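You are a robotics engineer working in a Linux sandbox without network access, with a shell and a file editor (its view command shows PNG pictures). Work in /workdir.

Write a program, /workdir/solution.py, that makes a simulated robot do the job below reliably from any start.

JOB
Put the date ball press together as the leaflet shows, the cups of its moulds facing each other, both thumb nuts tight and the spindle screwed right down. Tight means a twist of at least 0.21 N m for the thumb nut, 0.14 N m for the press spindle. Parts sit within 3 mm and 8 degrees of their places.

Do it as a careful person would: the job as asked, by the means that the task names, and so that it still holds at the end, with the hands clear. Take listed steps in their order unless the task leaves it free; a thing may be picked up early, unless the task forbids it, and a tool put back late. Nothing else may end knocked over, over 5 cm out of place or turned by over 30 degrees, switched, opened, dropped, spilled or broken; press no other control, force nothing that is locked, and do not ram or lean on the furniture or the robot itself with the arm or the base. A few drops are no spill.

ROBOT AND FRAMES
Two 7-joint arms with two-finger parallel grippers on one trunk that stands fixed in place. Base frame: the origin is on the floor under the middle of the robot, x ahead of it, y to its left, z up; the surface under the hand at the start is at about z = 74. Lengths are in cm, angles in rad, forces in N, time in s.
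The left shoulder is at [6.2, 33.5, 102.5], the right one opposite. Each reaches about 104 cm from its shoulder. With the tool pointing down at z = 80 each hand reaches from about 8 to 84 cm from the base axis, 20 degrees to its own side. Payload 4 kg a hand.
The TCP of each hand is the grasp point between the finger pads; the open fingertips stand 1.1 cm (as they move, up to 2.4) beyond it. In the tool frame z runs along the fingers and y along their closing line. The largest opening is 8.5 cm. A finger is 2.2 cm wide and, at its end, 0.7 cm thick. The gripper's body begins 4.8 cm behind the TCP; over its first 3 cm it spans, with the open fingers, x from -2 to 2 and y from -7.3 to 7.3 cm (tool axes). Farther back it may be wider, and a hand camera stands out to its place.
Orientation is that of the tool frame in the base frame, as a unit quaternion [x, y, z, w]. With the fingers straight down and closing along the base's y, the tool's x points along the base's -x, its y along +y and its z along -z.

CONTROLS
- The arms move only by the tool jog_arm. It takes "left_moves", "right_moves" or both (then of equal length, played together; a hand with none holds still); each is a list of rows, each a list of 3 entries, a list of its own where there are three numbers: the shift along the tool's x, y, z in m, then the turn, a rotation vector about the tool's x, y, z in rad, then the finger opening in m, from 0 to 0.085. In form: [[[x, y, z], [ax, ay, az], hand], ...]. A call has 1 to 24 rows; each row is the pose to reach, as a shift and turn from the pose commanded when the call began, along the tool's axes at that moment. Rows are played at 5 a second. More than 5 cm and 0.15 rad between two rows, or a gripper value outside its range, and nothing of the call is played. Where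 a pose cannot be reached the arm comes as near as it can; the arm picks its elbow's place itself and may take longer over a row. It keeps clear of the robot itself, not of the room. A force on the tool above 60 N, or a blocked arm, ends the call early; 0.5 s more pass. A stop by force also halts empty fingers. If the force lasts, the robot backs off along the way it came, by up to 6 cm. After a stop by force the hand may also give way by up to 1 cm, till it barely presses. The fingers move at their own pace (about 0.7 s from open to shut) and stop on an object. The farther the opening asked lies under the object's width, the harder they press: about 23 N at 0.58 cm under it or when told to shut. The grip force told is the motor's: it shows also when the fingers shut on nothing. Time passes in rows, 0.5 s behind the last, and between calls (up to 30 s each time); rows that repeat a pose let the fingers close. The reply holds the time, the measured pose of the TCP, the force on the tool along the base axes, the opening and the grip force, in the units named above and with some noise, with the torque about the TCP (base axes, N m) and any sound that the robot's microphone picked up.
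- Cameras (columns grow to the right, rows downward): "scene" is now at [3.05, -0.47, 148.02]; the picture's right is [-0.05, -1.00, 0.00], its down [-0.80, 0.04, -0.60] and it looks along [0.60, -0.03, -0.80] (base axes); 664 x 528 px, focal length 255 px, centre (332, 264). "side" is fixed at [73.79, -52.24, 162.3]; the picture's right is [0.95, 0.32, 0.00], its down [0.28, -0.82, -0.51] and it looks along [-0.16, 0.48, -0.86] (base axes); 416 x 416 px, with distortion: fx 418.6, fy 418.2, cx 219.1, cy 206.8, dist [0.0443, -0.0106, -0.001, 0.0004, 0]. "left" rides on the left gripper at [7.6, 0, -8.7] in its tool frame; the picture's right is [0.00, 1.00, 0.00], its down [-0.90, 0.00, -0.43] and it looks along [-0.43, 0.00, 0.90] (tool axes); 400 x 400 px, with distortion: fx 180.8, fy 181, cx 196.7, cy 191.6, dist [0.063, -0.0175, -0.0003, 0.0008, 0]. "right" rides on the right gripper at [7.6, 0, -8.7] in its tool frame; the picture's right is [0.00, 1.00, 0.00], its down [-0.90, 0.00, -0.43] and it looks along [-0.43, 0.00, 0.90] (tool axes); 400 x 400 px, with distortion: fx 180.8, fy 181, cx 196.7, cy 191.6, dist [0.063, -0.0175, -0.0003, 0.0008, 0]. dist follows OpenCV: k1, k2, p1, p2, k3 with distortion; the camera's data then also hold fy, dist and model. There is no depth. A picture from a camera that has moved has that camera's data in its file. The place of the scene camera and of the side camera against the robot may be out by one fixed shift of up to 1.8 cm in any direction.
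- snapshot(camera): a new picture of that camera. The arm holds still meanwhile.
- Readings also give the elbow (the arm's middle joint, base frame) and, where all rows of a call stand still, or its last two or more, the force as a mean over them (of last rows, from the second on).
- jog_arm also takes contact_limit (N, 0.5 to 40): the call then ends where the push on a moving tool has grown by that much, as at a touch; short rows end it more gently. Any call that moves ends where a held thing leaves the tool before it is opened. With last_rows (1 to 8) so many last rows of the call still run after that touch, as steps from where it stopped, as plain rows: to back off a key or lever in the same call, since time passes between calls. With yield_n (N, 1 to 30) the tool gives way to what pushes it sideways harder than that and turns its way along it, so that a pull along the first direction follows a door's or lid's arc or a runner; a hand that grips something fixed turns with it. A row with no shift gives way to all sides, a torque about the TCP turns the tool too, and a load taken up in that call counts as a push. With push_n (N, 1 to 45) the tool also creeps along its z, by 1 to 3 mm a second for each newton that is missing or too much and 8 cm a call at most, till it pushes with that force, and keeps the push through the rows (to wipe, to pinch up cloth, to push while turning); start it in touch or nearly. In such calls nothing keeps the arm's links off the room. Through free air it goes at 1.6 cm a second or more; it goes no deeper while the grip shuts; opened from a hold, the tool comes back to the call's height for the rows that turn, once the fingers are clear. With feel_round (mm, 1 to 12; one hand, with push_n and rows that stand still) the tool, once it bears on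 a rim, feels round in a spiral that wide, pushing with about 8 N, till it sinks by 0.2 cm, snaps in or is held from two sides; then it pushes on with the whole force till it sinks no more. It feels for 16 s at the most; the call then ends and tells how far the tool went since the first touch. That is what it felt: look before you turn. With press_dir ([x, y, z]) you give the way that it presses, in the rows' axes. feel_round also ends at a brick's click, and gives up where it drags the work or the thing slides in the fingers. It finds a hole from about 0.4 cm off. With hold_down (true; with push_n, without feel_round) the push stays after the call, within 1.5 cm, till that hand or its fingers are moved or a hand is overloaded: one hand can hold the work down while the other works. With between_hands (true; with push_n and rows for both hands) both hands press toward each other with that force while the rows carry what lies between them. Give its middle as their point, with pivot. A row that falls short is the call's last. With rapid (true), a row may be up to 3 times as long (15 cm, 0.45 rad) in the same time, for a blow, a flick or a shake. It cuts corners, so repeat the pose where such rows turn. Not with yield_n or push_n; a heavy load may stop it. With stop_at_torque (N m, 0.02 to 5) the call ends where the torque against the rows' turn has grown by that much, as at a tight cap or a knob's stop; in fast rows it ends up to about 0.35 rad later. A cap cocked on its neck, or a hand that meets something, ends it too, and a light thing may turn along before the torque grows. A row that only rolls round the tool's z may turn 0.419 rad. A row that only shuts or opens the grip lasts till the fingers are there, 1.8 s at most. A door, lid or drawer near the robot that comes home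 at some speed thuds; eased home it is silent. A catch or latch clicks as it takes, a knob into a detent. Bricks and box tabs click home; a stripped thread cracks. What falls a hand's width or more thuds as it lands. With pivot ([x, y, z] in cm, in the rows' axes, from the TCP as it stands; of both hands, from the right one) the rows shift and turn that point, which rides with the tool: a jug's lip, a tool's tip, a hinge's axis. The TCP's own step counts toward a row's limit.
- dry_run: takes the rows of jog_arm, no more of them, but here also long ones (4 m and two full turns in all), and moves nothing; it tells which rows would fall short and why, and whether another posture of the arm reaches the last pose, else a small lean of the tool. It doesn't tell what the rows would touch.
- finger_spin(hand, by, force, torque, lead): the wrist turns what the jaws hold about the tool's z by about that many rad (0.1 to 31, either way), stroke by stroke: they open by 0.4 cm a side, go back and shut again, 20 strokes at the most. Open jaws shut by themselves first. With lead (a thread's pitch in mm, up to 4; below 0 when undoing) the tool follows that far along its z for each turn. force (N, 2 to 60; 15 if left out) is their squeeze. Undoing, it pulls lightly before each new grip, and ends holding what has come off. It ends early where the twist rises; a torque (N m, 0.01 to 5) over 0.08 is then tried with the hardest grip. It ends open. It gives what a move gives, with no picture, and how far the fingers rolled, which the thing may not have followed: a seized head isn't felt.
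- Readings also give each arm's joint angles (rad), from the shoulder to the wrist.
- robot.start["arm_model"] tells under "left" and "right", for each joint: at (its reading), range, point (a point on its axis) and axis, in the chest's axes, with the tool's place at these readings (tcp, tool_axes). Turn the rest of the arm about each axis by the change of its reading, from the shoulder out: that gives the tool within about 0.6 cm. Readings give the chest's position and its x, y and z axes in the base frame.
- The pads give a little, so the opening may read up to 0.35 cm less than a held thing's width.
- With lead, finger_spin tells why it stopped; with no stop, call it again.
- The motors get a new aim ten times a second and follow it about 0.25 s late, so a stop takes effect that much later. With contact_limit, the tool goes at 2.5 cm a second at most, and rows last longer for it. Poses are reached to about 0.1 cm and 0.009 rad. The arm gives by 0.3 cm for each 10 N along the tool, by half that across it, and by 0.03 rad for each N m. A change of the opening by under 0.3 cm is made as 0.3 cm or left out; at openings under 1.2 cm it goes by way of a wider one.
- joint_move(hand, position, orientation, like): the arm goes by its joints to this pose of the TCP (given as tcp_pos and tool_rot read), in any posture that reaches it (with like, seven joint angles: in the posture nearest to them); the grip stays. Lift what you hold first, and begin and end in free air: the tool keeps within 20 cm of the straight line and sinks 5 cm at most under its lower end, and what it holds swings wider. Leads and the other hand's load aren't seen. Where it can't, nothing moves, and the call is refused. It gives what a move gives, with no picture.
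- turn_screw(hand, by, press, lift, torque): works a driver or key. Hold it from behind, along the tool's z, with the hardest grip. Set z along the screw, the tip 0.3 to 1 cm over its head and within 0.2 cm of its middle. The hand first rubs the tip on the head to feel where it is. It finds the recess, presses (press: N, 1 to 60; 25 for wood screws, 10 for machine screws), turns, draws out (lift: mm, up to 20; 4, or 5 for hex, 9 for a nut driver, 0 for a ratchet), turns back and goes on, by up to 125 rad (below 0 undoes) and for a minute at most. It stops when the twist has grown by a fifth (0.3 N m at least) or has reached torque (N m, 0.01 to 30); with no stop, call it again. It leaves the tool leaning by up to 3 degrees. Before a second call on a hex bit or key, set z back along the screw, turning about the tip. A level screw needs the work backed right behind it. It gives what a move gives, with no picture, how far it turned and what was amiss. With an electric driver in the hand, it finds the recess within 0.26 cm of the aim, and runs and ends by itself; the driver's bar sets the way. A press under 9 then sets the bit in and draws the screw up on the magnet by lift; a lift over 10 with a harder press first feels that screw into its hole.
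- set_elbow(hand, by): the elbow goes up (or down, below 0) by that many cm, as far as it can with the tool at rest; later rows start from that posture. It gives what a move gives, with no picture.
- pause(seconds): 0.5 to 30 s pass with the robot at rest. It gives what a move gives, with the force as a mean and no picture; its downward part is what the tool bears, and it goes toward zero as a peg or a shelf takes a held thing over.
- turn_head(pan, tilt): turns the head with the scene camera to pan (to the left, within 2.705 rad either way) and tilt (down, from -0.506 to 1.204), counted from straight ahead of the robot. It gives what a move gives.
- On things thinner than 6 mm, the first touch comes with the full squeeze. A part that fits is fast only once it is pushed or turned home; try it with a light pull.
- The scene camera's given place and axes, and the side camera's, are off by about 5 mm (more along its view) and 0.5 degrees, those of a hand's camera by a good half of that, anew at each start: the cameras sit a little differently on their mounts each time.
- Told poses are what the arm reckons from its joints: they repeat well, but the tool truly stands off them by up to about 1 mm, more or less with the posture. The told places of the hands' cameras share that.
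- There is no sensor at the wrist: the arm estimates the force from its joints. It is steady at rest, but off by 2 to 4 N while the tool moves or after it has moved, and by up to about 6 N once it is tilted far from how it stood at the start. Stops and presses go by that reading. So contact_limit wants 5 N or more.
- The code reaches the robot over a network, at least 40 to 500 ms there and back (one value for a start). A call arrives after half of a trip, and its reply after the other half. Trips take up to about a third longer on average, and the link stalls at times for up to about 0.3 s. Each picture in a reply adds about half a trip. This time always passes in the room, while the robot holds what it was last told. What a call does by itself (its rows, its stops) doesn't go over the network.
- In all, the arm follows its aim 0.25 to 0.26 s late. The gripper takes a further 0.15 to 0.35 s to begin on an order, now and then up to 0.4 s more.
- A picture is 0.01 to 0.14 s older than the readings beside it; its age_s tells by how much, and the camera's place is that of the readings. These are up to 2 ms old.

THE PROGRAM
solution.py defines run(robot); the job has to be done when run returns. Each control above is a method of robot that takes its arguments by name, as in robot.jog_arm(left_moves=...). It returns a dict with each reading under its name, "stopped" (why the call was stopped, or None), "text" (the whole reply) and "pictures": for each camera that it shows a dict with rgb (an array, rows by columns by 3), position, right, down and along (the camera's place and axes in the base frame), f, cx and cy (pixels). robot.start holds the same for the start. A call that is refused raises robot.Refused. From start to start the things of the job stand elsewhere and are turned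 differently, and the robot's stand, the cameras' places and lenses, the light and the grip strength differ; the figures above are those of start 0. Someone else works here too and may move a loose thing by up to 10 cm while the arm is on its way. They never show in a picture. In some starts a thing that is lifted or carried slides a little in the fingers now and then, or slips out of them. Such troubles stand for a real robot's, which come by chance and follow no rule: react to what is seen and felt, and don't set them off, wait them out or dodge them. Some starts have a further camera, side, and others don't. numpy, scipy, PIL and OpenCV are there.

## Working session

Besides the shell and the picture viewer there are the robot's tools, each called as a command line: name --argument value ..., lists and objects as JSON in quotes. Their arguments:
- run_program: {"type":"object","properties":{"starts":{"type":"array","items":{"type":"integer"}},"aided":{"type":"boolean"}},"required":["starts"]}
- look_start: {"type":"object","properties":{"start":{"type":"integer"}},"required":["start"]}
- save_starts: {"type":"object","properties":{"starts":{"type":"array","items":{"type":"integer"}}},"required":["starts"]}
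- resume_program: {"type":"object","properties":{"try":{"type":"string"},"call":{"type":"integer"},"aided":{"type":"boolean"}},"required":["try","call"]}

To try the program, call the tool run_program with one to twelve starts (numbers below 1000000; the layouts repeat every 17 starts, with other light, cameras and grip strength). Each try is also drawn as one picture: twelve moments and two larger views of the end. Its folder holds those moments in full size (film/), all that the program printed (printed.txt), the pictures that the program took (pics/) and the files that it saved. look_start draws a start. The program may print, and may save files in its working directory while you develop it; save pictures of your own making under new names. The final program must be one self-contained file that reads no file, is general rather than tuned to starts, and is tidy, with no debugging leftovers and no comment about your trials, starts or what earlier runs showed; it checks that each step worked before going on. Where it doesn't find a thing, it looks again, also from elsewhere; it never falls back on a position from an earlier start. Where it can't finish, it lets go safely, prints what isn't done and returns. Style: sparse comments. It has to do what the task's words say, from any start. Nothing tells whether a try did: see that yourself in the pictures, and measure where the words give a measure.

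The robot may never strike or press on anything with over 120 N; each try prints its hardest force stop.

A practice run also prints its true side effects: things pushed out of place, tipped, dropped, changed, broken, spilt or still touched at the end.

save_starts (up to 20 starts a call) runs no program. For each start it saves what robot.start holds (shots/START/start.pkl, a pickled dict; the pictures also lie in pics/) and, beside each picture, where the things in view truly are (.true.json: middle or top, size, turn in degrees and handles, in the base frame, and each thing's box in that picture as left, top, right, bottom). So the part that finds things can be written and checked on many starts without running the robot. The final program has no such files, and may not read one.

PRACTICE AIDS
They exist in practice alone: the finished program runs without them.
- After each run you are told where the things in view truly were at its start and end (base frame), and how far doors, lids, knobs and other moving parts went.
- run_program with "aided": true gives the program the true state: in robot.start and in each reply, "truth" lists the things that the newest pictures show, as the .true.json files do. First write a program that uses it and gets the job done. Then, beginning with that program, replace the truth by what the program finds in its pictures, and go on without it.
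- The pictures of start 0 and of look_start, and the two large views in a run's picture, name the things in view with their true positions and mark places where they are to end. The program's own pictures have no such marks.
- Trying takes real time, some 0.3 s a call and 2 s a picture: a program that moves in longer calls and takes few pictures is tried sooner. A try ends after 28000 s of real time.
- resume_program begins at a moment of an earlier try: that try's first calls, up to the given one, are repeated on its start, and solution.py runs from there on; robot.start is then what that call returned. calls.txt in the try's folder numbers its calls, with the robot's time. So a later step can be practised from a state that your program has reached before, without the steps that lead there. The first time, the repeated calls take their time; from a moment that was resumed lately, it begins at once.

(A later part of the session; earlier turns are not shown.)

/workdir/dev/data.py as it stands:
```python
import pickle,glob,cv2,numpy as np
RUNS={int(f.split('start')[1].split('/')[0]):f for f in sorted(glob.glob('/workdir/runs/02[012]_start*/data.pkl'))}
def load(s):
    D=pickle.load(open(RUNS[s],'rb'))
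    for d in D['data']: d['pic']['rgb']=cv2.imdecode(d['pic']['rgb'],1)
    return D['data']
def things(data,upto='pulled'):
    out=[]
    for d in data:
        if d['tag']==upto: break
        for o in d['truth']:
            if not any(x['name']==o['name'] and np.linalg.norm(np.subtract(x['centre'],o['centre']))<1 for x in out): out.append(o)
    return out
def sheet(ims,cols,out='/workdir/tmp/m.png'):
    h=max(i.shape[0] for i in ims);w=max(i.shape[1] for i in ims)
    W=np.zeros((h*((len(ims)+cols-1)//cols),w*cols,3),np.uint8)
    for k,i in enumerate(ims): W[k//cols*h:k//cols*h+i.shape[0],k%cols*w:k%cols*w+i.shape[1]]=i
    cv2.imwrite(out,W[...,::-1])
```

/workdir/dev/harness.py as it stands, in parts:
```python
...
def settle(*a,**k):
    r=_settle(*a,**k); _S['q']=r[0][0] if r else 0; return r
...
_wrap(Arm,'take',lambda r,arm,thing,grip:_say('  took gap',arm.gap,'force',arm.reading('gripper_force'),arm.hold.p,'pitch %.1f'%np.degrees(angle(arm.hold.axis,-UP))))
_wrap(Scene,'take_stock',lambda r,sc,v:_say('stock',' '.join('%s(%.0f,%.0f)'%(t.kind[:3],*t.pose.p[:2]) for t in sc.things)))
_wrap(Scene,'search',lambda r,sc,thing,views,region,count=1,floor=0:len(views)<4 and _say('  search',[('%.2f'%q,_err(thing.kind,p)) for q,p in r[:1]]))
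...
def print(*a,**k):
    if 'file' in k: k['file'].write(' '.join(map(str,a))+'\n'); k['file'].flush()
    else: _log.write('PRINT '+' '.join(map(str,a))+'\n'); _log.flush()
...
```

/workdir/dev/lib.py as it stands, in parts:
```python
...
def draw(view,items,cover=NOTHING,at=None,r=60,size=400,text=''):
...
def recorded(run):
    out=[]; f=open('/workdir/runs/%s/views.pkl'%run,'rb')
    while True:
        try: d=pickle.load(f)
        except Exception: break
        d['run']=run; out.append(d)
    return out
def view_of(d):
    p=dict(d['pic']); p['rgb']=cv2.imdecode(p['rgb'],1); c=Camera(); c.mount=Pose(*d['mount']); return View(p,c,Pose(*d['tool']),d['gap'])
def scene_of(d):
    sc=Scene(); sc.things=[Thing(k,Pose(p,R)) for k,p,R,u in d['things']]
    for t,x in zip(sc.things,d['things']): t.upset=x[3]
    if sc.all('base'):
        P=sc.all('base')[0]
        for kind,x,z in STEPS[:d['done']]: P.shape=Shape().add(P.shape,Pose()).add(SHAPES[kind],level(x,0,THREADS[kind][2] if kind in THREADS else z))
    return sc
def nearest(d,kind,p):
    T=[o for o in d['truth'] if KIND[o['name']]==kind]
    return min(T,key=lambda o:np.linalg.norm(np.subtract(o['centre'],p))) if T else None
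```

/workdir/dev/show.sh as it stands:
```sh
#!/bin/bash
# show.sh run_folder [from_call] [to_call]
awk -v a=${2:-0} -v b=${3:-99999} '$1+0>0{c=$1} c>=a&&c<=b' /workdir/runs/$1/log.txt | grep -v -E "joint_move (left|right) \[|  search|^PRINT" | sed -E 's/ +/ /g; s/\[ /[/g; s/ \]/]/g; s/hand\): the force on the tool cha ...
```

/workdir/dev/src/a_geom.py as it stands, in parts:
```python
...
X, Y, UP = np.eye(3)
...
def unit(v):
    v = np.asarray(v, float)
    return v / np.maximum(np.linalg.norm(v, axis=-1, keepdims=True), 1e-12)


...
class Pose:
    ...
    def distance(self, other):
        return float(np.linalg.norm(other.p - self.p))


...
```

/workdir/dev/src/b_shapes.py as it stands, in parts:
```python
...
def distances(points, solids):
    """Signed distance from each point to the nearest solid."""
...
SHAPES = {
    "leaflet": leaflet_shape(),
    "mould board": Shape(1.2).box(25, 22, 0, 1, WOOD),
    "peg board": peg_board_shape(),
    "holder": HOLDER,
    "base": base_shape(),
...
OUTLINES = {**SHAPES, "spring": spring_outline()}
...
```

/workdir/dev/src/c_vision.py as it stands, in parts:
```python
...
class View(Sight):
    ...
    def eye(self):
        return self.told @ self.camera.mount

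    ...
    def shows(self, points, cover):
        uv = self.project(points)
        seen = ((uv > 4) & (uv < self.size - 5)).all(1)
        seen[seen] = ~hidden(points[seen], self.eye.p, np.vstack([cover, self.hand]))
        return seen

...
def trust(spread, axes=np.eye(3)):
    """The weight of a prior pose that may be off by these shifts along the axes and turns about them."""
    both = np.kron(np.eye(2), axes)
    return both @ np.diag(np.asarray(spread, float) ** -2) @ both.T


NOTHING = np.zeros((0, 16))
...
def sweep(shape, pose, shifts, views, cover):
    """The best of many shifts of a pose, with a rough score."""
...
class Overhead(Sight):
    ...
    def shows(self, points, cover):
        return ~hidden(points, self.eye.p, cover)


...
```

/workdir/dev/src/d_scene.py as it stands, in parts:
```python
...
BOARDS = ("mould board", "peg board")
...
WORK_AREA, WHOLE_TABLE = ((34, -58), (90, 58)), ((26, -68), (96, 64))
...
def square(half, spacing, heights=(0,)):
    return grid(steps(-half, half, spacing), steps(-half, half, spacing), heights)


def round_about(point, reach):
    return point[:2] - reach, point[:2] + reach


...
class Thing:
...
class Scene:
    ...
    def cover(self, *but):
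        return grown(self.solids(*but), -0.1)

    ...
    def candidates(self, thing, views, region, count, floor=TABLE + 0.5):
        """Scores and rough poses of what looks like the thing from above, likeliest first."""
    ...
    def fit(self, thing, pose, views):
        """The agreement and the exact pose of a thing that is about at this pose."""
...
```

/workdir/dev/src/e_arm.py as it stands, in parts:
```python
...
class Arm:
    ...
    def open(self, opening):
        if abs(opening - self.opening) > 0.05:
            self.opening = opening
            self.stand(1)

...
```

View /workdir/tmp/m.png

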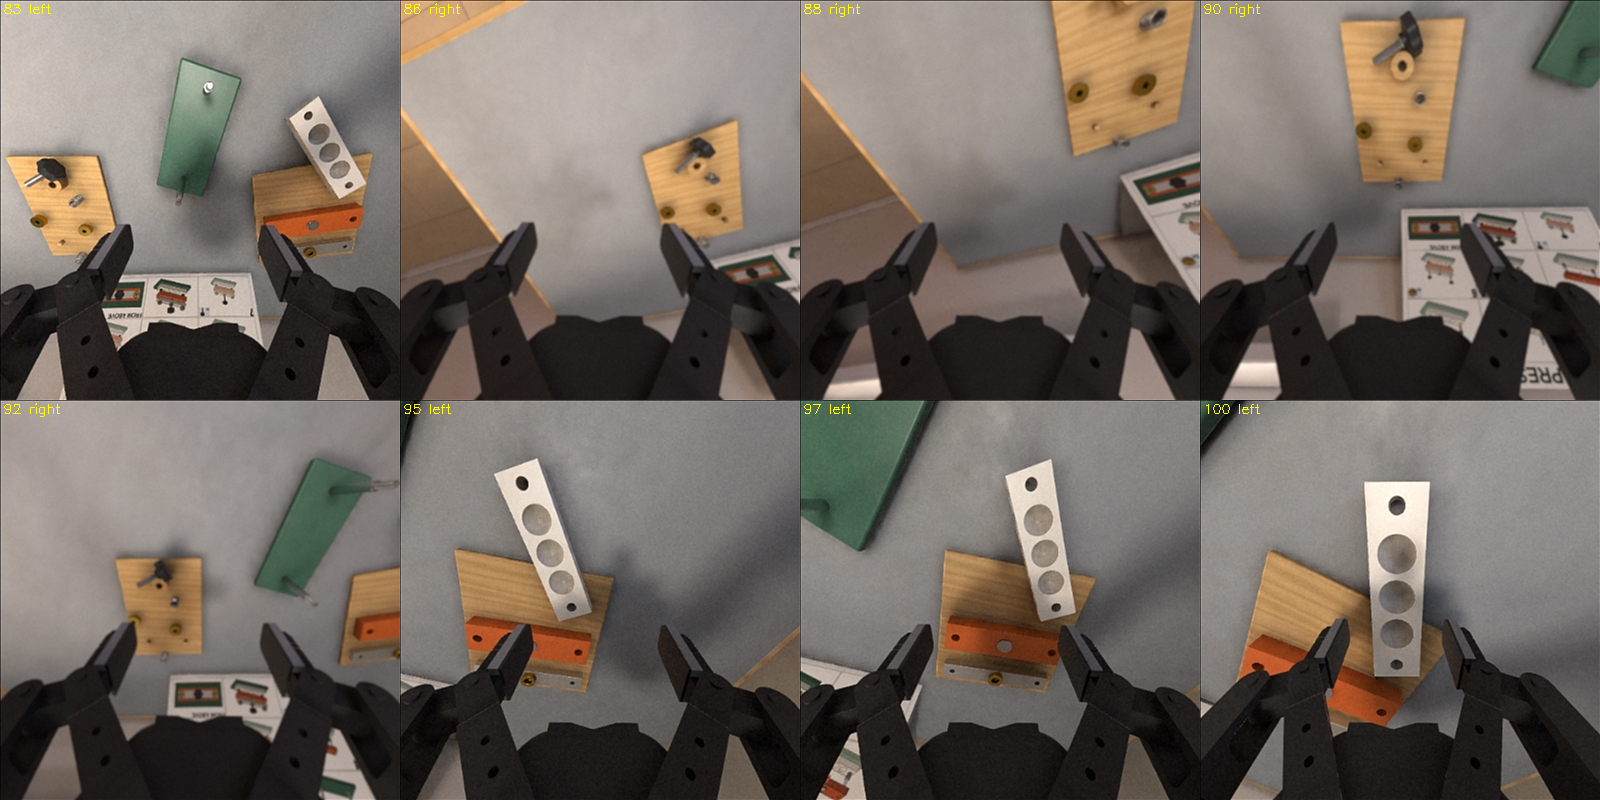

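```bash
cd /workdir/dev && nproc && free -g | head -2 && cat > t24.py <<'E'
# spring verification data: true and false springs in pairs of close views
from lib import *
import re,os
from multiprocessing import Pool
def pairs(run):
    calls=[(int(l.split()[0]),l) for l in open('/workdir/runs/%s/log.txt'%run) if ' examine ' in l or ' press q' in l]
    R=recorded(run); out=[]
    for c,l in calls:
        ds=[d for d in R if d['call']<=c][-2:]
        if ds[0]['side']==ds[1]['side'] and not ds[1]['load']: out.append((ds,'spring' in l))
    return out
def job(run):
    out=[]
    P=pairs(run); rng=np.random.default_rng(1)
    chosen=[p for p in P if p[1]][:6]+[P[i] for i in rng.permutation(len(P))[:7] if not P[i][1]]
    for ds,sp in chosen:
        views=[view_of(d) for d in ds]; sc=scene_of(ds[1])
        sc.things=[t for t in sc.things if t.kind!='spring']
        T=[np.array(o['centre']) for o in ds[1]['truth'] if o['name']=='coil spring']
        e=views[0].eye; e2=views[1].eye
        mid=(e.p+e2.p)/2; ax=views[0].tool.R@unit([-.22,0,1]); tgt=mid+ax*(mid[2]-76)/-ax[2]
        th=Thing('spring'); c=[p for s,p in sc.candidates(th,views,round_about(tgt,9),3)]
        for t in T:
            if np.linalg.norm((t-tgt)[:2])<7 and t[2]<77 and not any(np.linalg.norm((p.p-t)[:2])<1.5 for p in c): c.append(Pose(t))
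        for p in c:
            q,pose=sc.fit(th,p,views)
            err=min([np.linalg.norm(pose.p-t) for t in T],default=99); o=nearest(ds[1],'spring',pose.p)
            out.append(dict(run=run,calls=[d['call'] for d in ds],q=q,p=pose.p,R=pose.R,err=err,tilt=o and o['tilt'],off=np.linalg.norm((pose.p-tgt)[:2]),ds=None))
    return out
if __name__=='__main__':
    runs=sorted(r for r in os.listdir('/workdir/runs') if r[:3] in('024','025'))
    with Pool(os.cpu_count()) as p: out=sum(p.map(job,runs,1),[])
    pickle.dump(out,open('../tmp/springs.pkl','wb')); print(len(out),sum(o['err']<.8 for o in out))
E
time OMP_NUM_THREADS=1 python t24.py
```

```text
2
               total        used        free      shared  buff/cache   available
Mem:               3           0           3           0           0           3
364 59
real	1m58.778s
user	3m48.349s
sys	0m1.436s
```

```bash
cd /workdir/dev && cat > t25.py <<'E'
from lib import *
S=pickle.load(open('../tmp/springs.pkl','rb'))
import itertools
out=[]
for run,G in itertools.groupby(S,lambda o:o['run']):
    R={d['call']:d for d in recorded(run)}
    for o in G:
        ds=[R[c] for c in o['calls']]; views=[view_of(d) for d in ds]; sc=scene_of(ds[1]); sc.things=[t for t in sc.things if t.kind!='spring']
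        pose=Pose(o['p'],o['R']); cover=sc.cover()
        q2,p2=settle(OUTLINES['spring'],[pose],square(.3,.1),views,cover,trust([.3,.3,.05,.05,.05,.1]))[0]
        o['q2']=q2; o['room']=distances(pose(SHAPES['spring'].edges[:,:3]),np.vstack([NOTHING]+[t.solids for t in sc.things if t.kind not in BOARDS])).min()
        o['each']=[2.5*sweep(SHAPES['spring'],pose,np.zeros((1,3)),[v],cover)[0] for v in views]
        o['vis']=[v.shows(pose(SHAPES['spring'].edges[:,:3]),cover).mean() for v in views]
        o['im']=np.hstack([draw(v,[],at=pose.p,r=22,size=100,text='%.2f'%x) for v,x in zip(views,(o['q'],q2))])
pickle.dump(S,open('../tmp/springs2.pkl','wb'))
T=[o for o in S if o['err']<.8]; F=[o for o in S if o['err']>2.5]
print(len(T),len(F))
for name,f in(('q',lambda o:o['q']),('q2',lambda o:o['q2']),('prod',lambda o:np.sqrt(max(o['q'],0)*o['q2'])),('min',lambda o:min(o['each']))):
    print(name,'T',np.sort([f(o) for o in T])[:12],np.median([f(o) for o in T]),'F',np.sort([f(o) for o in F])[::-1][:12])
f=lambda o:np.sqrt(max(o['q'],0)*o['q2'])
sheet([o['im'] for o in sorted(T,key=f)[:24]]+[o['im'] for o in sorted(F,key=f)[::-1][:24]],8)
for o in sorted(F,key=f)[::-1][:16]: print(o['run'],o['calls'],o['p'],'%.2f %.2f room %.2f'%(o['q'],o['q2'],o['room']),np.array(o['vis']))
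print([(o['run'],o['calls'],round(o['err'],1),round(o['q'],2),o['tilt']) for o in S if .8<=o['err']<=2.5])
E
time OMP_NUM_THREADS=1 python t25.py
```

```text
59 304
q T [0.22 0.23 0.23 0.26 0.27 0.27 0.28 0.29 0.31 0.33 0.33 0.34] 0.555688114404699 F [0.39 0.39 0.38 0.38 0.37 0.36 0.34 0.34 0.33 0.3  0.28 0.24]
q2 T [0.4  0.41 0.42 0.43 0.44 0.44 0.45 0.48 0.49 0.5  0.5  0.5 ] 0.5754855994067097 F [0.49 0.46 0.46 0.46 0.45 0.45 0.44 0.44 0.43 0.4  0.39 0.38]
prod T [0.31 0.33 0.34 0.36 0.36 0.38 0.38 0.39 0.4  0.43 0.45 0.46] 0.5779889723986604 F [0.41 0.41 0.41 0.41 0.41 0.39 0.38 0.31 0.3  0.29 0.27 0.27]
min T [0.16 0.19 0.22 0.22 0.22 0.24 0.25 0.25 0.27 0.28 0.28 0.33] 0.5078515836537058 F [0.41 0.37 0.37 0.34 0.34 0.29 0.18 0.17 0.16 0.16 0.15 0.14]
024_start37 [439, 441] [ 35.38 -12.75  75.94] 0.39 0.43 room -0.68 [0.51 0.63]
024_start37 [467, 469] [ 34.31 -11.01  75.54] 0.37 0.46 room -0.70 [0.56 0.42]
024_start37 [467, 469] [ 35.71 -12.81  75.34] 0.38 0.44 room -0.69 [0.39 0.57]
024_start37 [467, 469] [ 34.31 -11.01  75.54] 0.36 0.46 room -0.70 [0.56 0.42]
024_start37 [439, 441] [ 34.48 -11.    75.54] 0.33 0.49 room -0.69 [0.54 0.37]
024_start37 [439, 441] [ 35.08 -11.2   76.54] 0.34 0.45 room -0.32 [0.83 0.68]
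024_start39 [663, 665] [43.42 -5.16 74.88] 0.38 0.39 room -0.69 [0.   0.38]
024_start47 [134, 136] [ 81.68 -33.78  77.68] 0.28 0.33 room 9.81 [1.   0.02]
024_start35 [381, 383] [ 54.29 -12.03  76.68] 0.20 0.45 room -0.68 [0.47 0.13]
024_start39 [730, 732] [41.51 -7.26 76.48] 0.19 0.46 room -0.68 [0.34 0.54]
024_start39 [730, 732] [43.56 -6.76 74.88] 0.34 0.22 room -0.69 [0.   0.36]
024_start44 [565, 567] [59.44  3.61 74.88] 0.30 0.24 room -0.85 [0.   0.51]
024_start48 [479, 481] [ 42.23 -19.07  75.54] 0.21 0.34 room -0.69 [0.57 0.14]
025_start44 [271, 273] [39.65 28.72 74.88] 0.20 0.35 room -0.57 [0.22 0.2 ]
024_start38 [479, 481] [ 44.13 -22.15  76.68] 0.19 0.36 room -0.05 [0.57 0.18]
024_start41 [559, 561] [38.6  -8.11 74.88] 0.15 0.44 room -0.70 [0.41 0.37]
[('025_start41', [150, 152], np.float64(1.9), np.float64(0.14), 0)]
real	0m53.099s
user	0m52.840s
sys	0m0.204s
```

View /workdir/tmp/m.png

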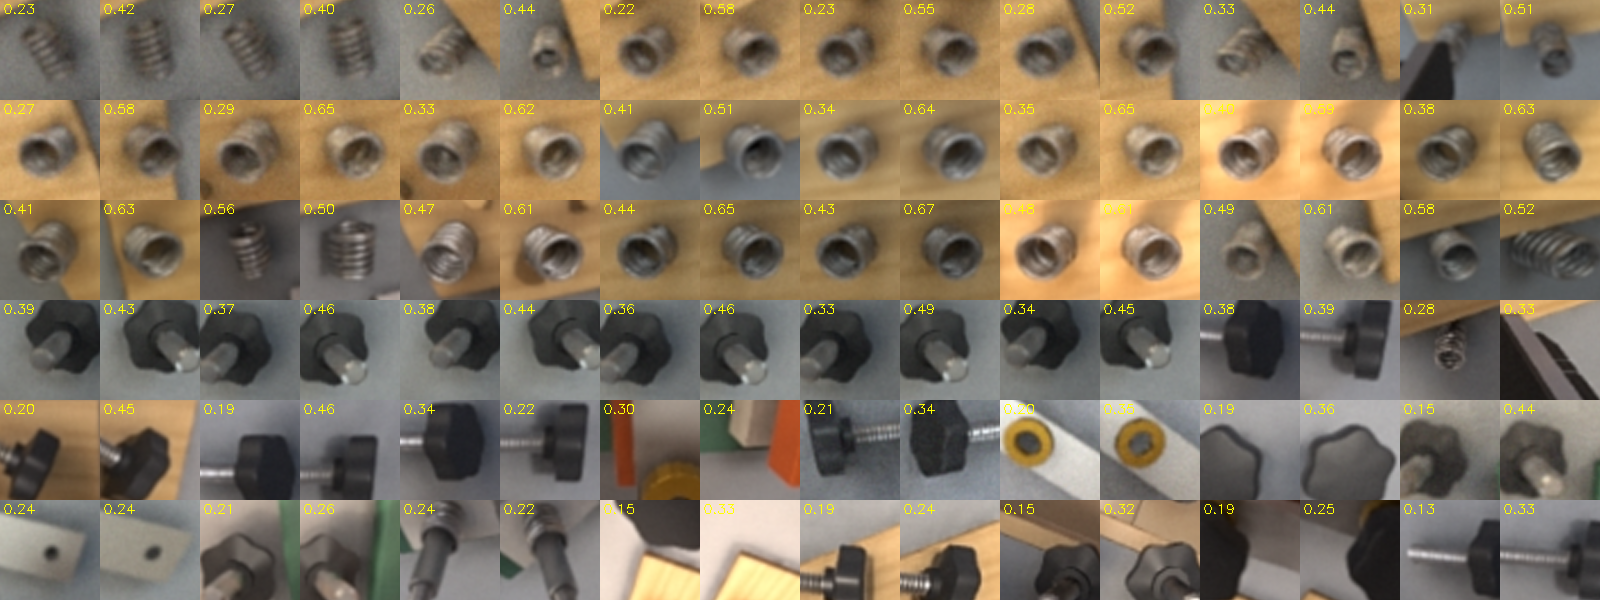

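```bash
cd /workdir/dev && cat > t26.py <<'E'
# spring candidates in surveys
from lib import *
import re,os
from multiprocessing import Pool
def job(run):
    calls=[int(l.split()[0]) for l in open('/workdir/runs/%s/log.txt'%run) if ' stock ' in l]
    R=recorded(run); out=[]
    for c in calls[-1:]:
        ds=[d for d in R if d['call']<=c][-8:]; nxt=[d for d in R if d['call']>c][0]
        views=[view_of(d) for d in ds]; sc=scene_of(nxt); sc.things=[t for t in sc.things if t.kind!='spring']
        T={}
        for d in ds:
            for o in d['truth']:
                if o['name']=='coil spring': T[tuple(np.round(o['centre'],0))]=np.array(o['centre'])
        T=list(T.values()); th=Thing('spring'); cover=sc.cover()
        for s,p in sc.candidates(th,views,WHOLE_TABLE,8):
            q,pose=sc.fit(th,p,views)
            vs=sorted(views, key=lambda v: v.eye.distance(pose) + 50 * ~v.shows(pose.p[None] + UP, NOTHING)[0])[:4]
            q2,p2=settle(OUTLINES['spring'],[pose],square(.3,.1),vs,cover,trust([.3,.3,.05,.05,.05,.1]))[0]
            room=distances(pose(SHAPES['spring'].edges[:,:3]),np.vstack([NOTHING]+[t.solids for t in sc.things if t.kind not in BOARDS])).min()
            out.append(dict(run=run,s=s,q=q,q2=q2,room=room,p=p.p,err=min(np.linalg.norm((p.p-t)[:2]) for t in T),err2=min(np.linalg.norm((p2.p-t)) for t in T),n=len(T),im=draw(vs[0],[],at=pose.p,r=22,size=100,text='%.2f %.2f'%(s,np.sqrt(max(q,0)*q2)))))
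    return out
if __name__=='__main__':
    runs=sorted(r for r in os.listdir('/workdir/runs') if r[:3] in('024','025'))
    with Pool(2) as p: out=p.map(job,runs,1)
    pickle.dump(out,open('../tmp/springs3.pkl','wb'))
    for o in out: print(o[0]['run'],o[0]['n'],' '.join('%s%.2f/%.2f/%.2f%s'%('*' if c['err']<2 else ' ',c['s'],c['q'],c['q2'],'x' if c['room']<-.3 else ' ') for c in o[:7]))
E
time OMP_NUM_THREADS=1 python t26.py
```

```text
024_start34 2 *0.24/0.41/0.64  *0.15/0.15/0.31   0.07/0.10/0.29x  0.05/0.03/0.07x  0.04/0.09/0.27   0.04/0.09/0.38   0.04/0.31/0.58x
024_start35 2 *0.17/0.17/0.51  *0.16/0.24/0.26   0.09/0.42/0.16x  0.06/0.24/0.35x  0.04/0.00/0.00   0.03/0.05/0.42   0.03/0.02/0.21 
024_start36 2 *0.24/0.24/0.66  *0.15/0.22/0.49   0.04/0.13/0.30x  0.03/0.23/0.38x  0.03/0.12/0.25   0.02/0.14/0.41x  0.02/0.02/0.12 
024_start37 2 *0.30/0.34/0.47  *0.16/0.27/0.18   0.14/0.13/0.09   0.13/0.15/0.23   0.08/0.51/0.44x  0.07/0.16/0.48x  0.06/0.04/0.20 
024_start38 2 *0.17/0.59/0.53  *0.13/0.13/0.46   0.07/0.22/0.19x  0.06/0.48/0.45x  0.06/0.07/0.07x  0.06/0.34/0.24x  0.05/0.10/0.22x
024_start39 2 *0.21/0.30/0.60  *0.14/0.20/0.23   0.13/0.22/0.22   0.09/0.11/0.31   0.05/0.10/0.27   0.05/0.14/0.17x  0.03/0.01/0.13 
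024_start40 2 *0.21/0.19/0.52  *0.15/0.16/0.08   0.08/0.03/0.15   0.07/0.06/0.37   0.05/0.04/0.18   0.05/0.09/0.24   0.05/0.20/0.40x
024_start41 2 *0.20/0.12/0.62  *0.12/0.21/0.47   0.08/0.14/0.24x  0.07/0.49/0.31x  0.06/0.03/0.00   0.06/0.22/0.25x  0.05/0.14/0.58x
024_start44 2 *0.24/0.23/0.65  *0.14/0.32/0.37   0.14/0.32/0.19   0.14/0.17/0.21   0.11/0.15/0.17   0.08/0.10/0.11   0.08/0.05/0.00 
024_start47 2 *0.23/0.46/0.52   0.23/0.19/0.38   0.17/0.19/0.22  *0.14/0.22/0.64   0.09/0.19/0.18   0.09/0.07/0.37   0.05/0.07/0.09 
024_start48 2 *0.18/0.20/0.62   0.15/0.13/0.39  *0.09/0.22/0.52   0.08/0.22/0.28   0.08/0.23/0.16   0.07/0.10/0.11x  0.05/0.11/0.19 
024_start50 2 *0.13/0.22/0.49  *0.10/0.21/0.36  *0.08/0.14/0.43   0.07/0.28/0.39x  0.06/0.08/0.27x  0.05/0.18/0.34x  0.05/0.14/0.19x
025_start36 2 *0.19/0.23/0.67  *0.18/0.26/0.47   0.05/0.14/0.32x  0.04/0.27/0.37x  0.03/0.15/0.23   0.02/0.02/0.11   0.02/0.02/0.31 
025_start37 2 *0.31/0.27/0.49  *0.16/0.21/0.10   0.15/0.18/0.19   0.14/0.11/0.15   0.07/0.47/0.44x  0.06/0.15/0.50x  0.05/0.06/0.33 
025_start39 2 *0.24/0.38/0.60  *0.16/0.23/0.31   0.10/0.12/0.34x  0.06/0.11/0.26   0.04/0.18/0.17x  0.04/0.14/0.23x  0.03/0.01/0.18 
025_start40 2 *0.24/0.24/0.57  *0.12/0.14/0.13   0.09/0.06/0.31   0.08/0.06/0.31   0.06/0.19/0.13   0.05/0.11/0.34   0.05/0.17/0.13 
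025_start41 2 *0.15/0.12/0.64  *0.11/0.14/0.40   0.08/0.50/0.25x  0.07/0.12/0.23x  0.06/0.23/0.25x  0.05/0.13/0.21x  0.05/0.02/0.03 
025_start42 2 *0.27/0.29/0.65   0.21/0.30/0.16   0.11/0.13/0.34  *0.10/0.19/0.58   0.07/0.04/0.11   0.07/0.25/0.08   0.06/0.18/0.01 
025_start43 2 *0.27/0.27/0.61   0.09/0.38/0.35x *0.07/0.10/0.56   0.05/0.16/0.50x  0.04/0.01/0.10   0.04/0.17/0.24x  0.04/0.03/0.17 
025_start44 2 *0.25/0.27/0.65  *0.16/0.33/0.33   0.15/0.35/0.27   0.14/0.12/0.24   0.11/0.16/0.20   0.07/0.09/0.13   0.06/0.07/0.19 
025_start45 2  0.19/0.35/0.18   0.15/0.14/0.20  *0.12/0.24/0.39  *0.10/0.16/0.27   0.07/0.17/0.44x  0.07/0.06/0.00   0.06/0.14/0.30 
025_start46 2 *0.20/0.25/0.64  *0.18/0.27/0.52   0.08/0.19/0.23x  0.06/0.17/0.38x  0.06/0.16/0.23x  0.04/0.26/0.38   0.03/0.04/0.13 
025_start47 2 *0.24/0.48/0.52   0.22/0.19/0.39   0.17/0.19/0.38  *0.14/0.24/0.68   0.10/0.08/0.34   0.09/0.11/0.17   0.05/0.24/0.39x
025_start49 2 *0.22/0.45/0.35  *0.18/0.24/0.53   0.18/0.11/0.41   0.18/0.19/0.28   0.06/0.37/0.38x  0.04/0.03/0.21   0.04/0.08/0.19x
real	2m0.157s
user	3m47.775s
sys	0m0.800s
```

```bash
cd /workdir/dev && cat > t27.py <<'E'
from lib import *
out=pickle.load(open('../tmp/springs3.pkl','rb'))
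ims=[]
for o in out[::1]:
    if o[0]['run'] in('024_start37','024_start39','024_start44','024_start47','024_start48','025_start42','025_start45','025_start49'):
        for c in o[:5]:
            im=c['im'].copy(); cv2.putText(im,('T' if c['err']<2 else 'x' if c['room']<-.3 else '')+' %.0f,%.0f'%tuple(c['p'][:2]),(3,95),0,.4,(255,0,0),1); ims.append(cv2.resize(im,None,fx=1.5,fy=1.5))
sheet(ims,10)
E
python t27.py
```

```text
(no output)
```

View /workdir/tmp/m.png

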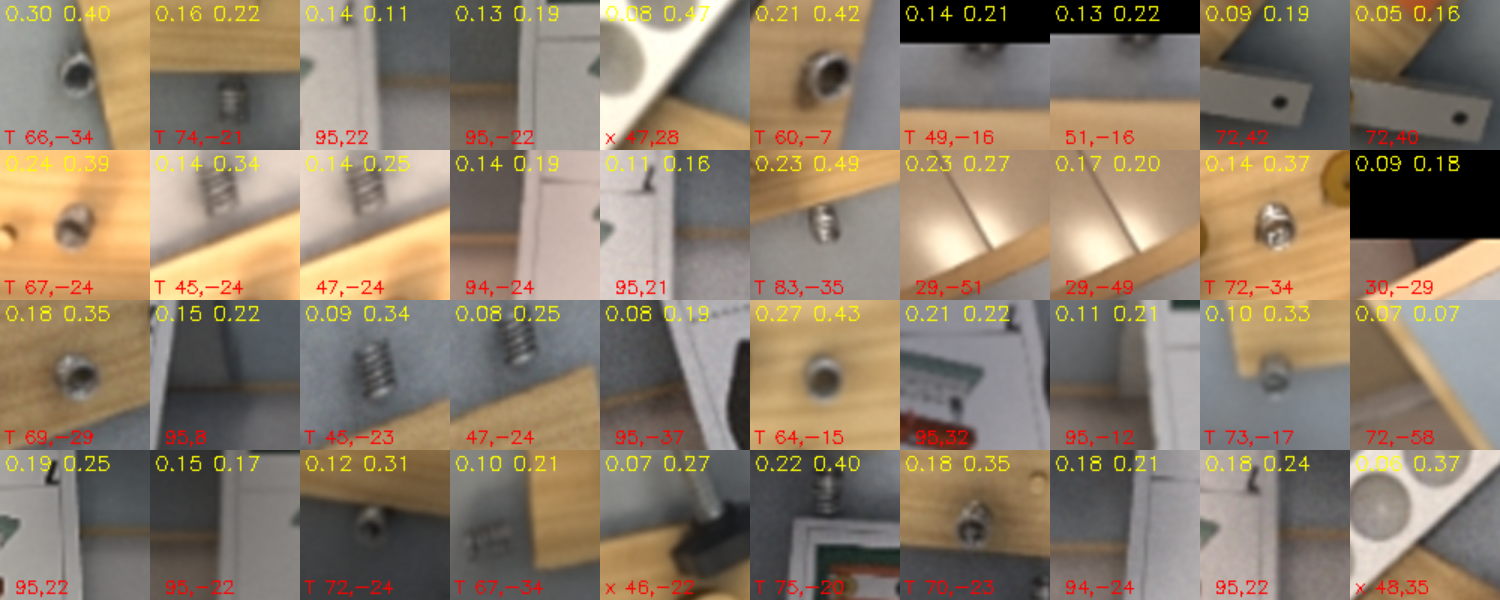

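```bash
cd /workdir && awk '$1>=152&&$1<=171' runs/025_start41/log.txt | grep -E "joint_move|way_in|grasp" | cut -c1-150; echo; W=150 dev/show.sh 025_start46 236 330; echo; W=150 dev/show.sh 025_start44 243 300
```

```text
 152  298.3  grasp right cost 0.00 direct w 1.8 open 3.4 lean 0 yaw 30 room [0.79 1.72]
 156  324.6     joint_move right [ 61.31 -22.03  99.33]
 166  342.2  way_in yaw 40 lean 0 short 0.8
 168  345.6 TROUBLE reach: joint_move was refused: it found no way there; nothing moved (q0.47)
 168  345.6 TROUBLE reach: joint_move was refused: it found no way there; nothing moved (q0.47)
 169  349.2     joint_move right [ 74.7   10.43 113.2 ]
 169  349.2 TROUBLE reach: joint_move was refused: it found no way there; nothing moved (q0.47)
 169  349.2 TROUBLE reach: joint_move was refused: it found no way there; nothing moved (q0.47)
 169  349.2 TROUBLE reach: joint_move was refused: it found no way there; nothing moved (q0.47)
 170  354.4     joint_move right [ 63.75  16.16 107.06]
 171  359.1     joint_move right  [ 56.04  16.   102.65] F [-0.9, -1.4, 1.3] gap 0.0 [] stopped (right hand): the held thing left the tool
 171  359.1     joint_move right [ 56.07  16.02 102.59]

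 237 476.0 examine left bar [75.08 27.29 76.13] err [0.08 0.09 0.03] t0/0 dyaw 0.2
 237 476.0 grasp left cost 0.00 direct w 3.0 open 4.6 lean 0 yaw 77 room [0.53 3.]
 240 481.8 again q0.86 bar [75. 27.27 76.14] err [-0. 0.07 0.04] t1/0 dyaw 0.2
 246 493.1 took gap 3.01 force 38.0 [0. 0. 2.09] pitch 0.1
 249 497.8 hold q0.85 [-0.05 0.02 3.11] pitch 0.6 bar [74.92 27.31 89.09] err [0.02 0.11 0.09] t1/0 dyaw -0.3
 249 497.8 TROUBLE the bar has to be laid down for a better grasp (q0.85)
 249 497.8 ADD bar [0. 0. 10.4] cpu 48 real 681
 249 497.8 set_down
 251 505.6 jog_arm left [56.03 51.99 78.11] F [1.9, -1.6, -2.1] gap 2.6 [] touch
 258 515.0 examine left bar [56.07 52.06 75.16] err [0.07 0.06 0.06] t0/0 dyaw 0.5
 258 515.0 grasp left cost 0.00 direct w 3.0 open 4.6 lean 0 yaw 88 room [0.56 3.]
 261 521.7 again q0.86 bar [56.03 52.07 75.17] err [0.03 0.07 0.07] t1/0 dyaw 0.4
 265 530.5 took gap 3.01 force 38.2 [-0.04 0. 2.08] pitch 0.0
 267 534.0 jog_arm left [55.96 51.98 84.73] F [1.9, -3.2, 1.1] gap 0.0 [] stopped in row 4 (left hand): the held thing left the tool
 267 534.0 TROUBLE the bar slipped out of the fingers (q0.86)
 267 534.0 ADD bar [0. 0. 10.4] cpu 51 real 729
 272 540.5 examine left bar [55.75 52. 75.27] err [0.05 0. 0.17] t1/0 dyaw 0.4
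 272 540.5 grasp left cost 0.01 direct w 3.0 open 4.6 lean 1 yaw 87 room [0.63 3.]
 275 546.7 again q0.86 bar [55.72 52.03 75.25] err [0.02 0.03 0.15] t1/0 dyaw 0.3
 279 555.4 took gap 3.01 force 38.0 [-0.05 0. 2.14] pitch 0.4
 281 558.9 jog_arm left [55.72 52.03 84.84] F [3.5, -1.5, -0.6] gap 0.0 [] stopped in row 4 (left hand): the held thing left the tool
 281 558.9 TROUBLE the bar slipped out of the fingers (q0.86)
 281 558.9 ADD bar [0. 0. 10.4] cpu 54 real 763
 286 565.0 examine left bar [55.23 52.11 75.12] err [0.03 0.11 0.02] t0/0 dyaw 0.0
 286 565.0 grasp left cost 0.00 direct w 3.0 open 4.6 lean 0 yaw 92 room [0.52 3.]
 289 571.6 again q0.87 bar [55.19 52.14 75.13] err [-0.01 0.14 0.03] t1/0 dyaw 0.0
 295 582.8 took gap 3.01 force 38.1 [0.02 0. 2.06] pitch 0.3
 297 587.2 jog_arm left [55.15 52.14 93.55] F [1.7, -2.6, -1.2] gap 0.0 [] stopped in row 8 (left hand): the held thing left the tool
 297 587.2 SOUND heard: thud
 297 587.2 TROUBLE the bar slipped out of the fingers (q0.87)
 297 587.2 ADD bar [0. 0. 10.4] cpu 56 real 800
 302 593.7 examine left bar [55.41 52.09 75.28] err [0.01 0.09 0.18] t1/0 dyaw 0.6
 302 593.7 grasp left cost 0.00 direct w 3.0 open 4.6 lean 1 yaw 92 room [0.66 3.]
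 305 600.0 again q0.84 bar [55.42 52.1 75.26] err [0.02 0.1 0.16] t1/0 dyaw 0.4
 311 611.2 took gap 3.01 force 37.6 [-0. 0. 2.05] pitch 0.1
 314 616.4 hold q0.73 [-0.03 0.02 2.12] pitch 0.9 bar [55.45 52.14 94.12] err [0.05 0.04 0.12] t2/0 dyaw 0.6
 314 616.4 mount
 314 616.4 way_in yaw 168 lean 1 short 0.0
 316 621.6 hold q0.75 [0.08 -0.03 2.18] pitch 0.3 bar [45.87 -10.68 89.77] err [0.07 0.02 0.07] t1/2 dyaw -0.3
 318 624.3 hold q0.73 [0.04 -0. 2.11] pitch 0.4 bar [49.71 6.92 89.67] err [0.01 0.02 0.07] t1/2 dyaw -0.1
 320 626.3 hold q0.77 [0.08 -0.05 2.07] pitch 0.2 bar [47.87 -1.92 88.19] err [0.07 -0.02 0.19] t1/1 dyaw -0.2
 323 630.7 push_home base [47.77 -2.04 80.13] err [0.07 0.06 0.03] t0/0 dyaw -0.3 off [0.03 0.05 3.31]
 324 635.2 jog_arm left [47.7 -2.08 86.65] F [1.8, -0.7, -1.3] gap 3.01 [] touch
 324 635.2 pushed True [0.03 -0.01 0.2]

 243 495.4 again q0.83 bar [74.39 20.06 75.6] err [0.19 0.06 0.1] t19/20 dyaw -0.2
 249 507.9 took gap 2.48 force 24.9 [0.93 0. 3.27] pitch 19.8
 252 512.5 hold q0.28 [0.46 0.01 4.31] pitch 3.8 bar [74.7 20.26 84.85] err [0.4 0.16 -0.95] t6/19 dyaw 5.9
 252 512.5 TROUBLE the bar has to be laid down for a better grasp (q0.28)
 252 512.5 ADD bar [0. 0. 10.4] cpu 49 real 664
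 252 512.5 set_down
 261 531.2 examine left bar [37.44 22.16 75.11] err [0.04 0.06 0.01] t0/0 dyaw -0.5
 261 531.2 grasp left cost 0.00 direct w 3.0 open 4.6 lean 0 yaw 69 room [0.51 3.]
 264 538.6 TROUBLE the bar is no longer where it was (q0.25)
 264 538.6 ADD bar [0. 0. 10.4] cpu 52 real 705
 273 553.4 examine left bar [39.23 27.67 75.12] err [0.03 0.07 0.02] t0/0 dyaw -0.2
 273 553.4 grasp left cost 0.00 direct w 3.0 open 4.6 lean 0 yaw 69 room [0.52 3.]
 276 560.6 again q0.87 bar [39.22 27.72 75.13] err [0.02 0.12 0.03] t1/0 dyaw -0.3
 280 570.0 took gap 3.01 force 24.8 [-0.05 0. 2.14] pitch 0.0
 283 575.3 hold q0.72 [-0.08 0. 2.16] pitch 0.1 bar [39.15 27.83 94.26] err [0.05 0.13 -0.04] t1/0 dyaw -0.3
 283 575.3 mount
 283 575.3 way_in yaw 13 lean 0 short 0.0
 285 578.8 hold q0.69 [-0.01 0.07 2.03] pitch 0.2 bar [45.85 10.79 89.91] err [0.05 0.09 0.11] t1/1 dyaw 0.2
 287 581.7 hold q0.65 [0.03 0.06 1.96] pitch 3.6 bar [50.1 -6.71 89.82] err [-0. 0.09 0.22] t4/1 dyaw 0.2
 289 584.1 hold q0.74 [0. 0.07 2.06] pitch 0.1 bar [47.98 2.11 88.31] err [0.08 0.11 0.11] t0/1 dyaw 0.2
 290 586.2 push_home base [48.11 1.98 80.14] err [0.01 0.08 0.04] t0/0 dyaw -0.8 off [0.01 -0.04 3.25]
 291 590.9 jog_arm left [48.21 1.86 86.6] F [-1.3, -1.2, -0.9] gap 3.01 [] touch
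 291 590.9 pushed True [0.08 -0.06 0.14]
 298 600.6 press q0.67 base [48.08 2.03 80.15] err [-0.02 0.13 0.05] t0/0 dyaw -0.9
 298 600.6 height 0.13 q0.57 bar [48.15 1.94 85.03] err [0.05 0.14 0.13] t1/0 dyaw -0.2
 298 600.6 ADD nut [7.8 0. 12.95] cpu 57 real 803
```

```bash
cd /workdir && W=150 dev/show.sh 025_start42 345 385; echo; W=150 dev/show.sh 025_start45 292 330; echo; W=150 dev/show.sh 025_start37 100 135; W=150 dev/show.sh 025_start37 262 315
```

```text
 346 874.5 hold q0.73 [0.03 0. 1.81] pitch 0.2 nut [56.04 4.32 87.97] err [0.14 0.02 0.07] t0/0
 349 879.0 start_thread base [48.32 5.03 80.17] err [0.22 0.03 0.07] t0/0 dyaw 0.1 off [-0. -0.02 1.1]
 350 881.5 jog_arm right [56.08 4.22 88.75] F [-2.8, 0.2, 0.4] gap 2.61 [] touch
 355 890.7 jog_arm right [56.09 4.24 88.92] F [-4.9, 0.8, -2.5] gap 2.61 [] touch
 356 897.5 jog_arm right feel [56.01 4.15 88.8] F [-0.8, 1.0, 1.2] gap 2.61 ['the right tool went since the first touch: [-0.07, -0.11, 0.03]'] ht han
 361 907.1 jog_arm right [56.08 4.21 88.78] F [-1.8, 0.0, 0.4] gap 2.61 [] touch
 362 913.7 jog_arm right feel [56.06 4.19 88.76] F [-2.7, 0.7, 0.5] gap 2.61 ['the right tool went since the first touch: [-0.02, -0.02, -0.02]'] ht h
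 364 918.1 threaded False [-0.03 0.03 1.2]
 365 919.4 TROUBLE the nut did not go on (q0.54)
 365 919.4 ADD nut [-7.8 0. 12.95] cpu 55 real 1383
 370 929.1 examine left base [48.08 5.13 80.22] err [-0.02 0.13 0.12] t0/0 dyaw 0.1
 371 934.4 mount
 371 934.4 way_in yaw 294 lean 0 short 0.0
 373 938.7 hold q0.73 [0.03 0. 1.81] pitch 0.2 nut [59.7 5.86 89.28] err [0.1 -0.14 -0.02] t0/1
 375 940.8 hold q0.68 [0.03 0. 1.81] pitch 0.2 nut [52.21 2.6 89.39] err [0.01 -0.1 -0.01] t0/1
 377 942.6 hold q0.72 [0.03 0. 1.81] pitch 0.2 nut [55.77 4.35 87.96] err [0.07 -0.15 -0.04] t0/1
 380 947.1 start_thread base [48.29 4.96 80.18] err [0.19 -0.04 0.08] t0/0 dyaw 0.2 off [-0.09 0.04 1.15]
 381 949.5 jog_arm right [55.97 4.05 88.74] F [-3.5, 0.2, 2.5] gap 2.61 [] touch
 382 951.4 jog_arm right [55.99 4.08 88.77] F [-3.5, -1.1, 1.2] gap 2.61 [] touch
 383 952.7 threaded True [-0.07 -0.05 -0.05]

 293 609.5 hold q0.79 [0.03 0. 1.94] pitch 0.0 nut [56.16 0.83 87.84] err [0.06 -0.07 -0.06] t0/1
 295 612.9 start_thread base [48.45 0. 80.16] err [-0.05 -0.1 0.06] t0/0 dyaw -0.2 off [-0.02 -0. 1.13]
 296 615.7 jog_arm right [56.31 0.43 88.84] F [0.9, -0.1, -1.3] gap 2.59 [] touch
 301 625.5 jog_arm right [56.31 0.47 88.83] F [2.2, -1.5, 1.0] gap 2.59 [] touch
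 302 632.7 jog_arm right feel [56.3 0.36 88.77] F [3.2, -3.2, 0.6] gap 2.59 ['the right tool went since the first touch: [-0.02, -0.1, -0.05]'] ht han
 307 642.5 jog_arm right [56.18 0.54 89.15] F [1.9, -0.7, -0.3] gap 2.59 [] touch
 308 649.7 jog_arm right feel [56.3 0.33 88.75] F [1.5, -0.2, -0.7] gap 2.59 ['the right tool went since the first touch: [0.12, -0.19, -0.38]'] ht ha
 310 654.3 threaded False [0.03 -0. 1.19]
 311 655.8 TROUBLE the nut did not go on (q0.61)
 311 655.8 ADD nut [7.8 0. 12.95] cpu 55 real 917
 316 666.0 examine left base [48.46 0.11 80.17] err [-0.04 0.11 0.07] t0/0 dyaw 0.8
 317 671.7 mount
 317 671.7 way_in yaw 304 lean 0 short 0.0
 319 676.0 hold q0.82 [0.03 0. 1.94] pitch 0.0 nut [59.37 2.85 89.28] err [-0.03 -0.15 -0.22] t0/1
 321 678.3 hold q0.77 [0.03 0. 1.94] pitch 0.0 nut [52.95 -1.63 89.4] err [-0.05 -0.13 -0.1] t0/1
 323 680.4 hold q0.80 [0.03 0. 1.94] pitch 0.0 nut [56.24 0.69 87.91] err [0.04 -0.11 -0.19] t0/1
 324 682.6 start_thread base [48.49 -0.06 80.16] err [-0.01 -0.06 0.06] t0/0 dyaw 0.5 off [-0.01 0.02 1.18]
 325 685.0 jog_arm right [56.32 0.35 88.74] F [1.0, -3.1, 0.1] gap 2.59 [] touch
 330 695.4 jog_arm right [56.32 0.34 88.75] F [2.0, -0.2, -0.3] gap 2.59 [] touch

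 101 200.8 again q0.96 lower mould [42.24 24.88 75.79] err [0.04 -0.02 -0.01] t4/4 dyaw 0.3
 107 211.4 took gap 5.02 force 34.3 [0.09 0. 1.63] pitch 6.3
 110 216.5 hold q0.96 [0.09 0.01 1.64] pitch 6.3 lower mould [42.2 24.93 94.81] err [0. 0.03 0.01] t4/4 dyaw 0.2
 110 216.5 mount
 110 216.5 way_in yaw 341 lean 6 short 0.0
 111 217.9 jog_arm left [42.29 24.76 100.44] F [-0.5, -1.7, -0.7] gap 3.96 [] stopped in row 4 (left hand): the held thing left the tool
 111 217.9 SOUND heard: thud
 111 217.9 TROUBLE the lower mould slipped out of the fingers (q0.96)
 111 217.9 ADD lower mould [0. 0. 2.9] cpu 38 real 301
 118 226.1 examine left lower mould [42.67 25.02 75.79] err [0.07 0.02 -0.01] t4/4 dyaw -0.5
 118 226.1 grasp left cost 0.07 direct w 5.0 open 6.6 lean 3 yaw 337 room [1.48 3.]
 121 232.3 again q0.96 lower mould [42.67 25. 75.8] err [0.07 0. 0.] t4/4 dyaw -0.5
 124 239.6 took gap 5.02 force 35.1 [0.03 0. 1.64] pitch 5.8
 127 244.6 hold q0.94 [0.04 -0.01 1.58] pitch 5.8 lower mould [42.69 25. 94.88] err [-0.01 -0. 0.08] t4/4 dyaw -0.7
 127 244.6 mount
 127 244.6 way_in yaw 341 lean 6 short 0.0
 131 249.9 hold q0.96 [0.03 0.03 1.62] pitch 5.7 lower mould [50.75 8.19 89.68] err [0.05 -0.01 0.08] t0/0 dyaw -0.3
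 133 252.3 hold q0.97 [0.04 0. 1.62] pitch 5.7 lower mould [44.91 -8.93 89.63] err [0.01 -0.03 0.03] t0/1 dyaw 0.3
 135 254.1 hold q0.97 [0.03 0.02 1.6] pitch 5.9 lower mould [47.91 -0.32 88.22] err [0.01 -0.02 0.02] t0/0 dyaw 0.3
 263 497.9 again q0.83 bar [73.87 34.33 76.01] err [0.07 0.03 0.21] t5/7 dyaw -0.1
 268 507.1 took gap 3.0 force 34.7 [0.05 0. 2.14] pitch 0.2
 271 511.3 hold q0.72 [0.03 0.01 2.59] pitch 0.0 bar [73.88 34.36 85.64] err [0.08 0.06 0.14] t5/6 dyaw 0.0
 271 511.3 mount
 271 511.3 way_in yaw 342 lean 0 short 0.0
 273 514.8 hold q0.73 [0.04 0.04 3.3] pitch 0.1 bar [50.59 8.26 88.99] err [-0.01 -0.04 0.19] t0/1 dyaw -0.1
 277 520.0 hold q0.64 [0.06 0.03 3.41] pitch 0.1 bar [45.12 -8.88 88.91] err [0.02 0.02 0.21] t0/1 dyaw 0.3
 279 521.8 hold q0.69 [0.11 0. 3.39] pitch 0.1 bar [47.79 -0.33 87.41] err [-0.01 0.07 0.11] t0/1 dyaw 0.3
 279 521.8 TROUBLE the bar has shifted in the fingers (q0.69)
 279 521.8 ADD bar [0. 0. 10.4] cpu 54 real 734
 279 521.8 set_down
 283 543.9 jog_arm left [37.96 28.06 78.15] F [-0.3, -1.5, -2.6] gap 2.61 [] touch
 292 566.9 examine left bar [37.94 28.11 75.14] err [0.04 0.01 0.04] t0/0 dyaw 0.3
 292 566.9 grasp left cost 0.00 direct w 3.0 open 4.6 lean 0 yaw 89 room [0.53 3.]
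 295 573.6 again q0.83 bar [37.97 28.11 75.15] err [0.07 0.01 0.05] t1/0 dyaw 0.2
 299 581.8 took gap 3.0 force 34.9 [0.05 0. 2.04] pitch 0.1
 302 586.8 hold q0.66 [0.07 -0.05 2.] pitch 0.3 bar [37.96 28.12 94.37] err [0.06 0.02 0.07] t1/0 dyaw 0.2
 302 586.8 mount
 302 586.8 way_in yaw 162 lean 0 short 0.0
 304 590.2 hold q0.58 [0.05 -0.04 2.37] pitch 4.4 bar [45.29 -8.98 89.27] err [0.09 0.02 0.07] t5/1 dyaw -0.1
 308 595.4 hold q0.57 [0.17 -0.03 2.16] pitch 3.3 bar [50.75 8.1 89.55] err [0.15 -0. 0.25] t4/1 dyaw -0.1
 310 597.1 hold q0.62 [0.12 -0.08 2.4] pitch 0.2 bar [47.97 -0.45 87.74] err [0.07 0.05 0.04] t0/1 dyaw -0.1
 312 599.9 push_home base [47.88 -0.51 80.15] err [0.08 -0.01 0.05] t0/0 dyaw -0.1 off [0.01 -0.02 3.35]
 313 604.7 jog_arm left [47.78 -0.55 86.85] F [2.7, -0.5, -4.0] gap 3.0 [] touch
 313 604.7 pushed True [0.04 0. 0.05]
```

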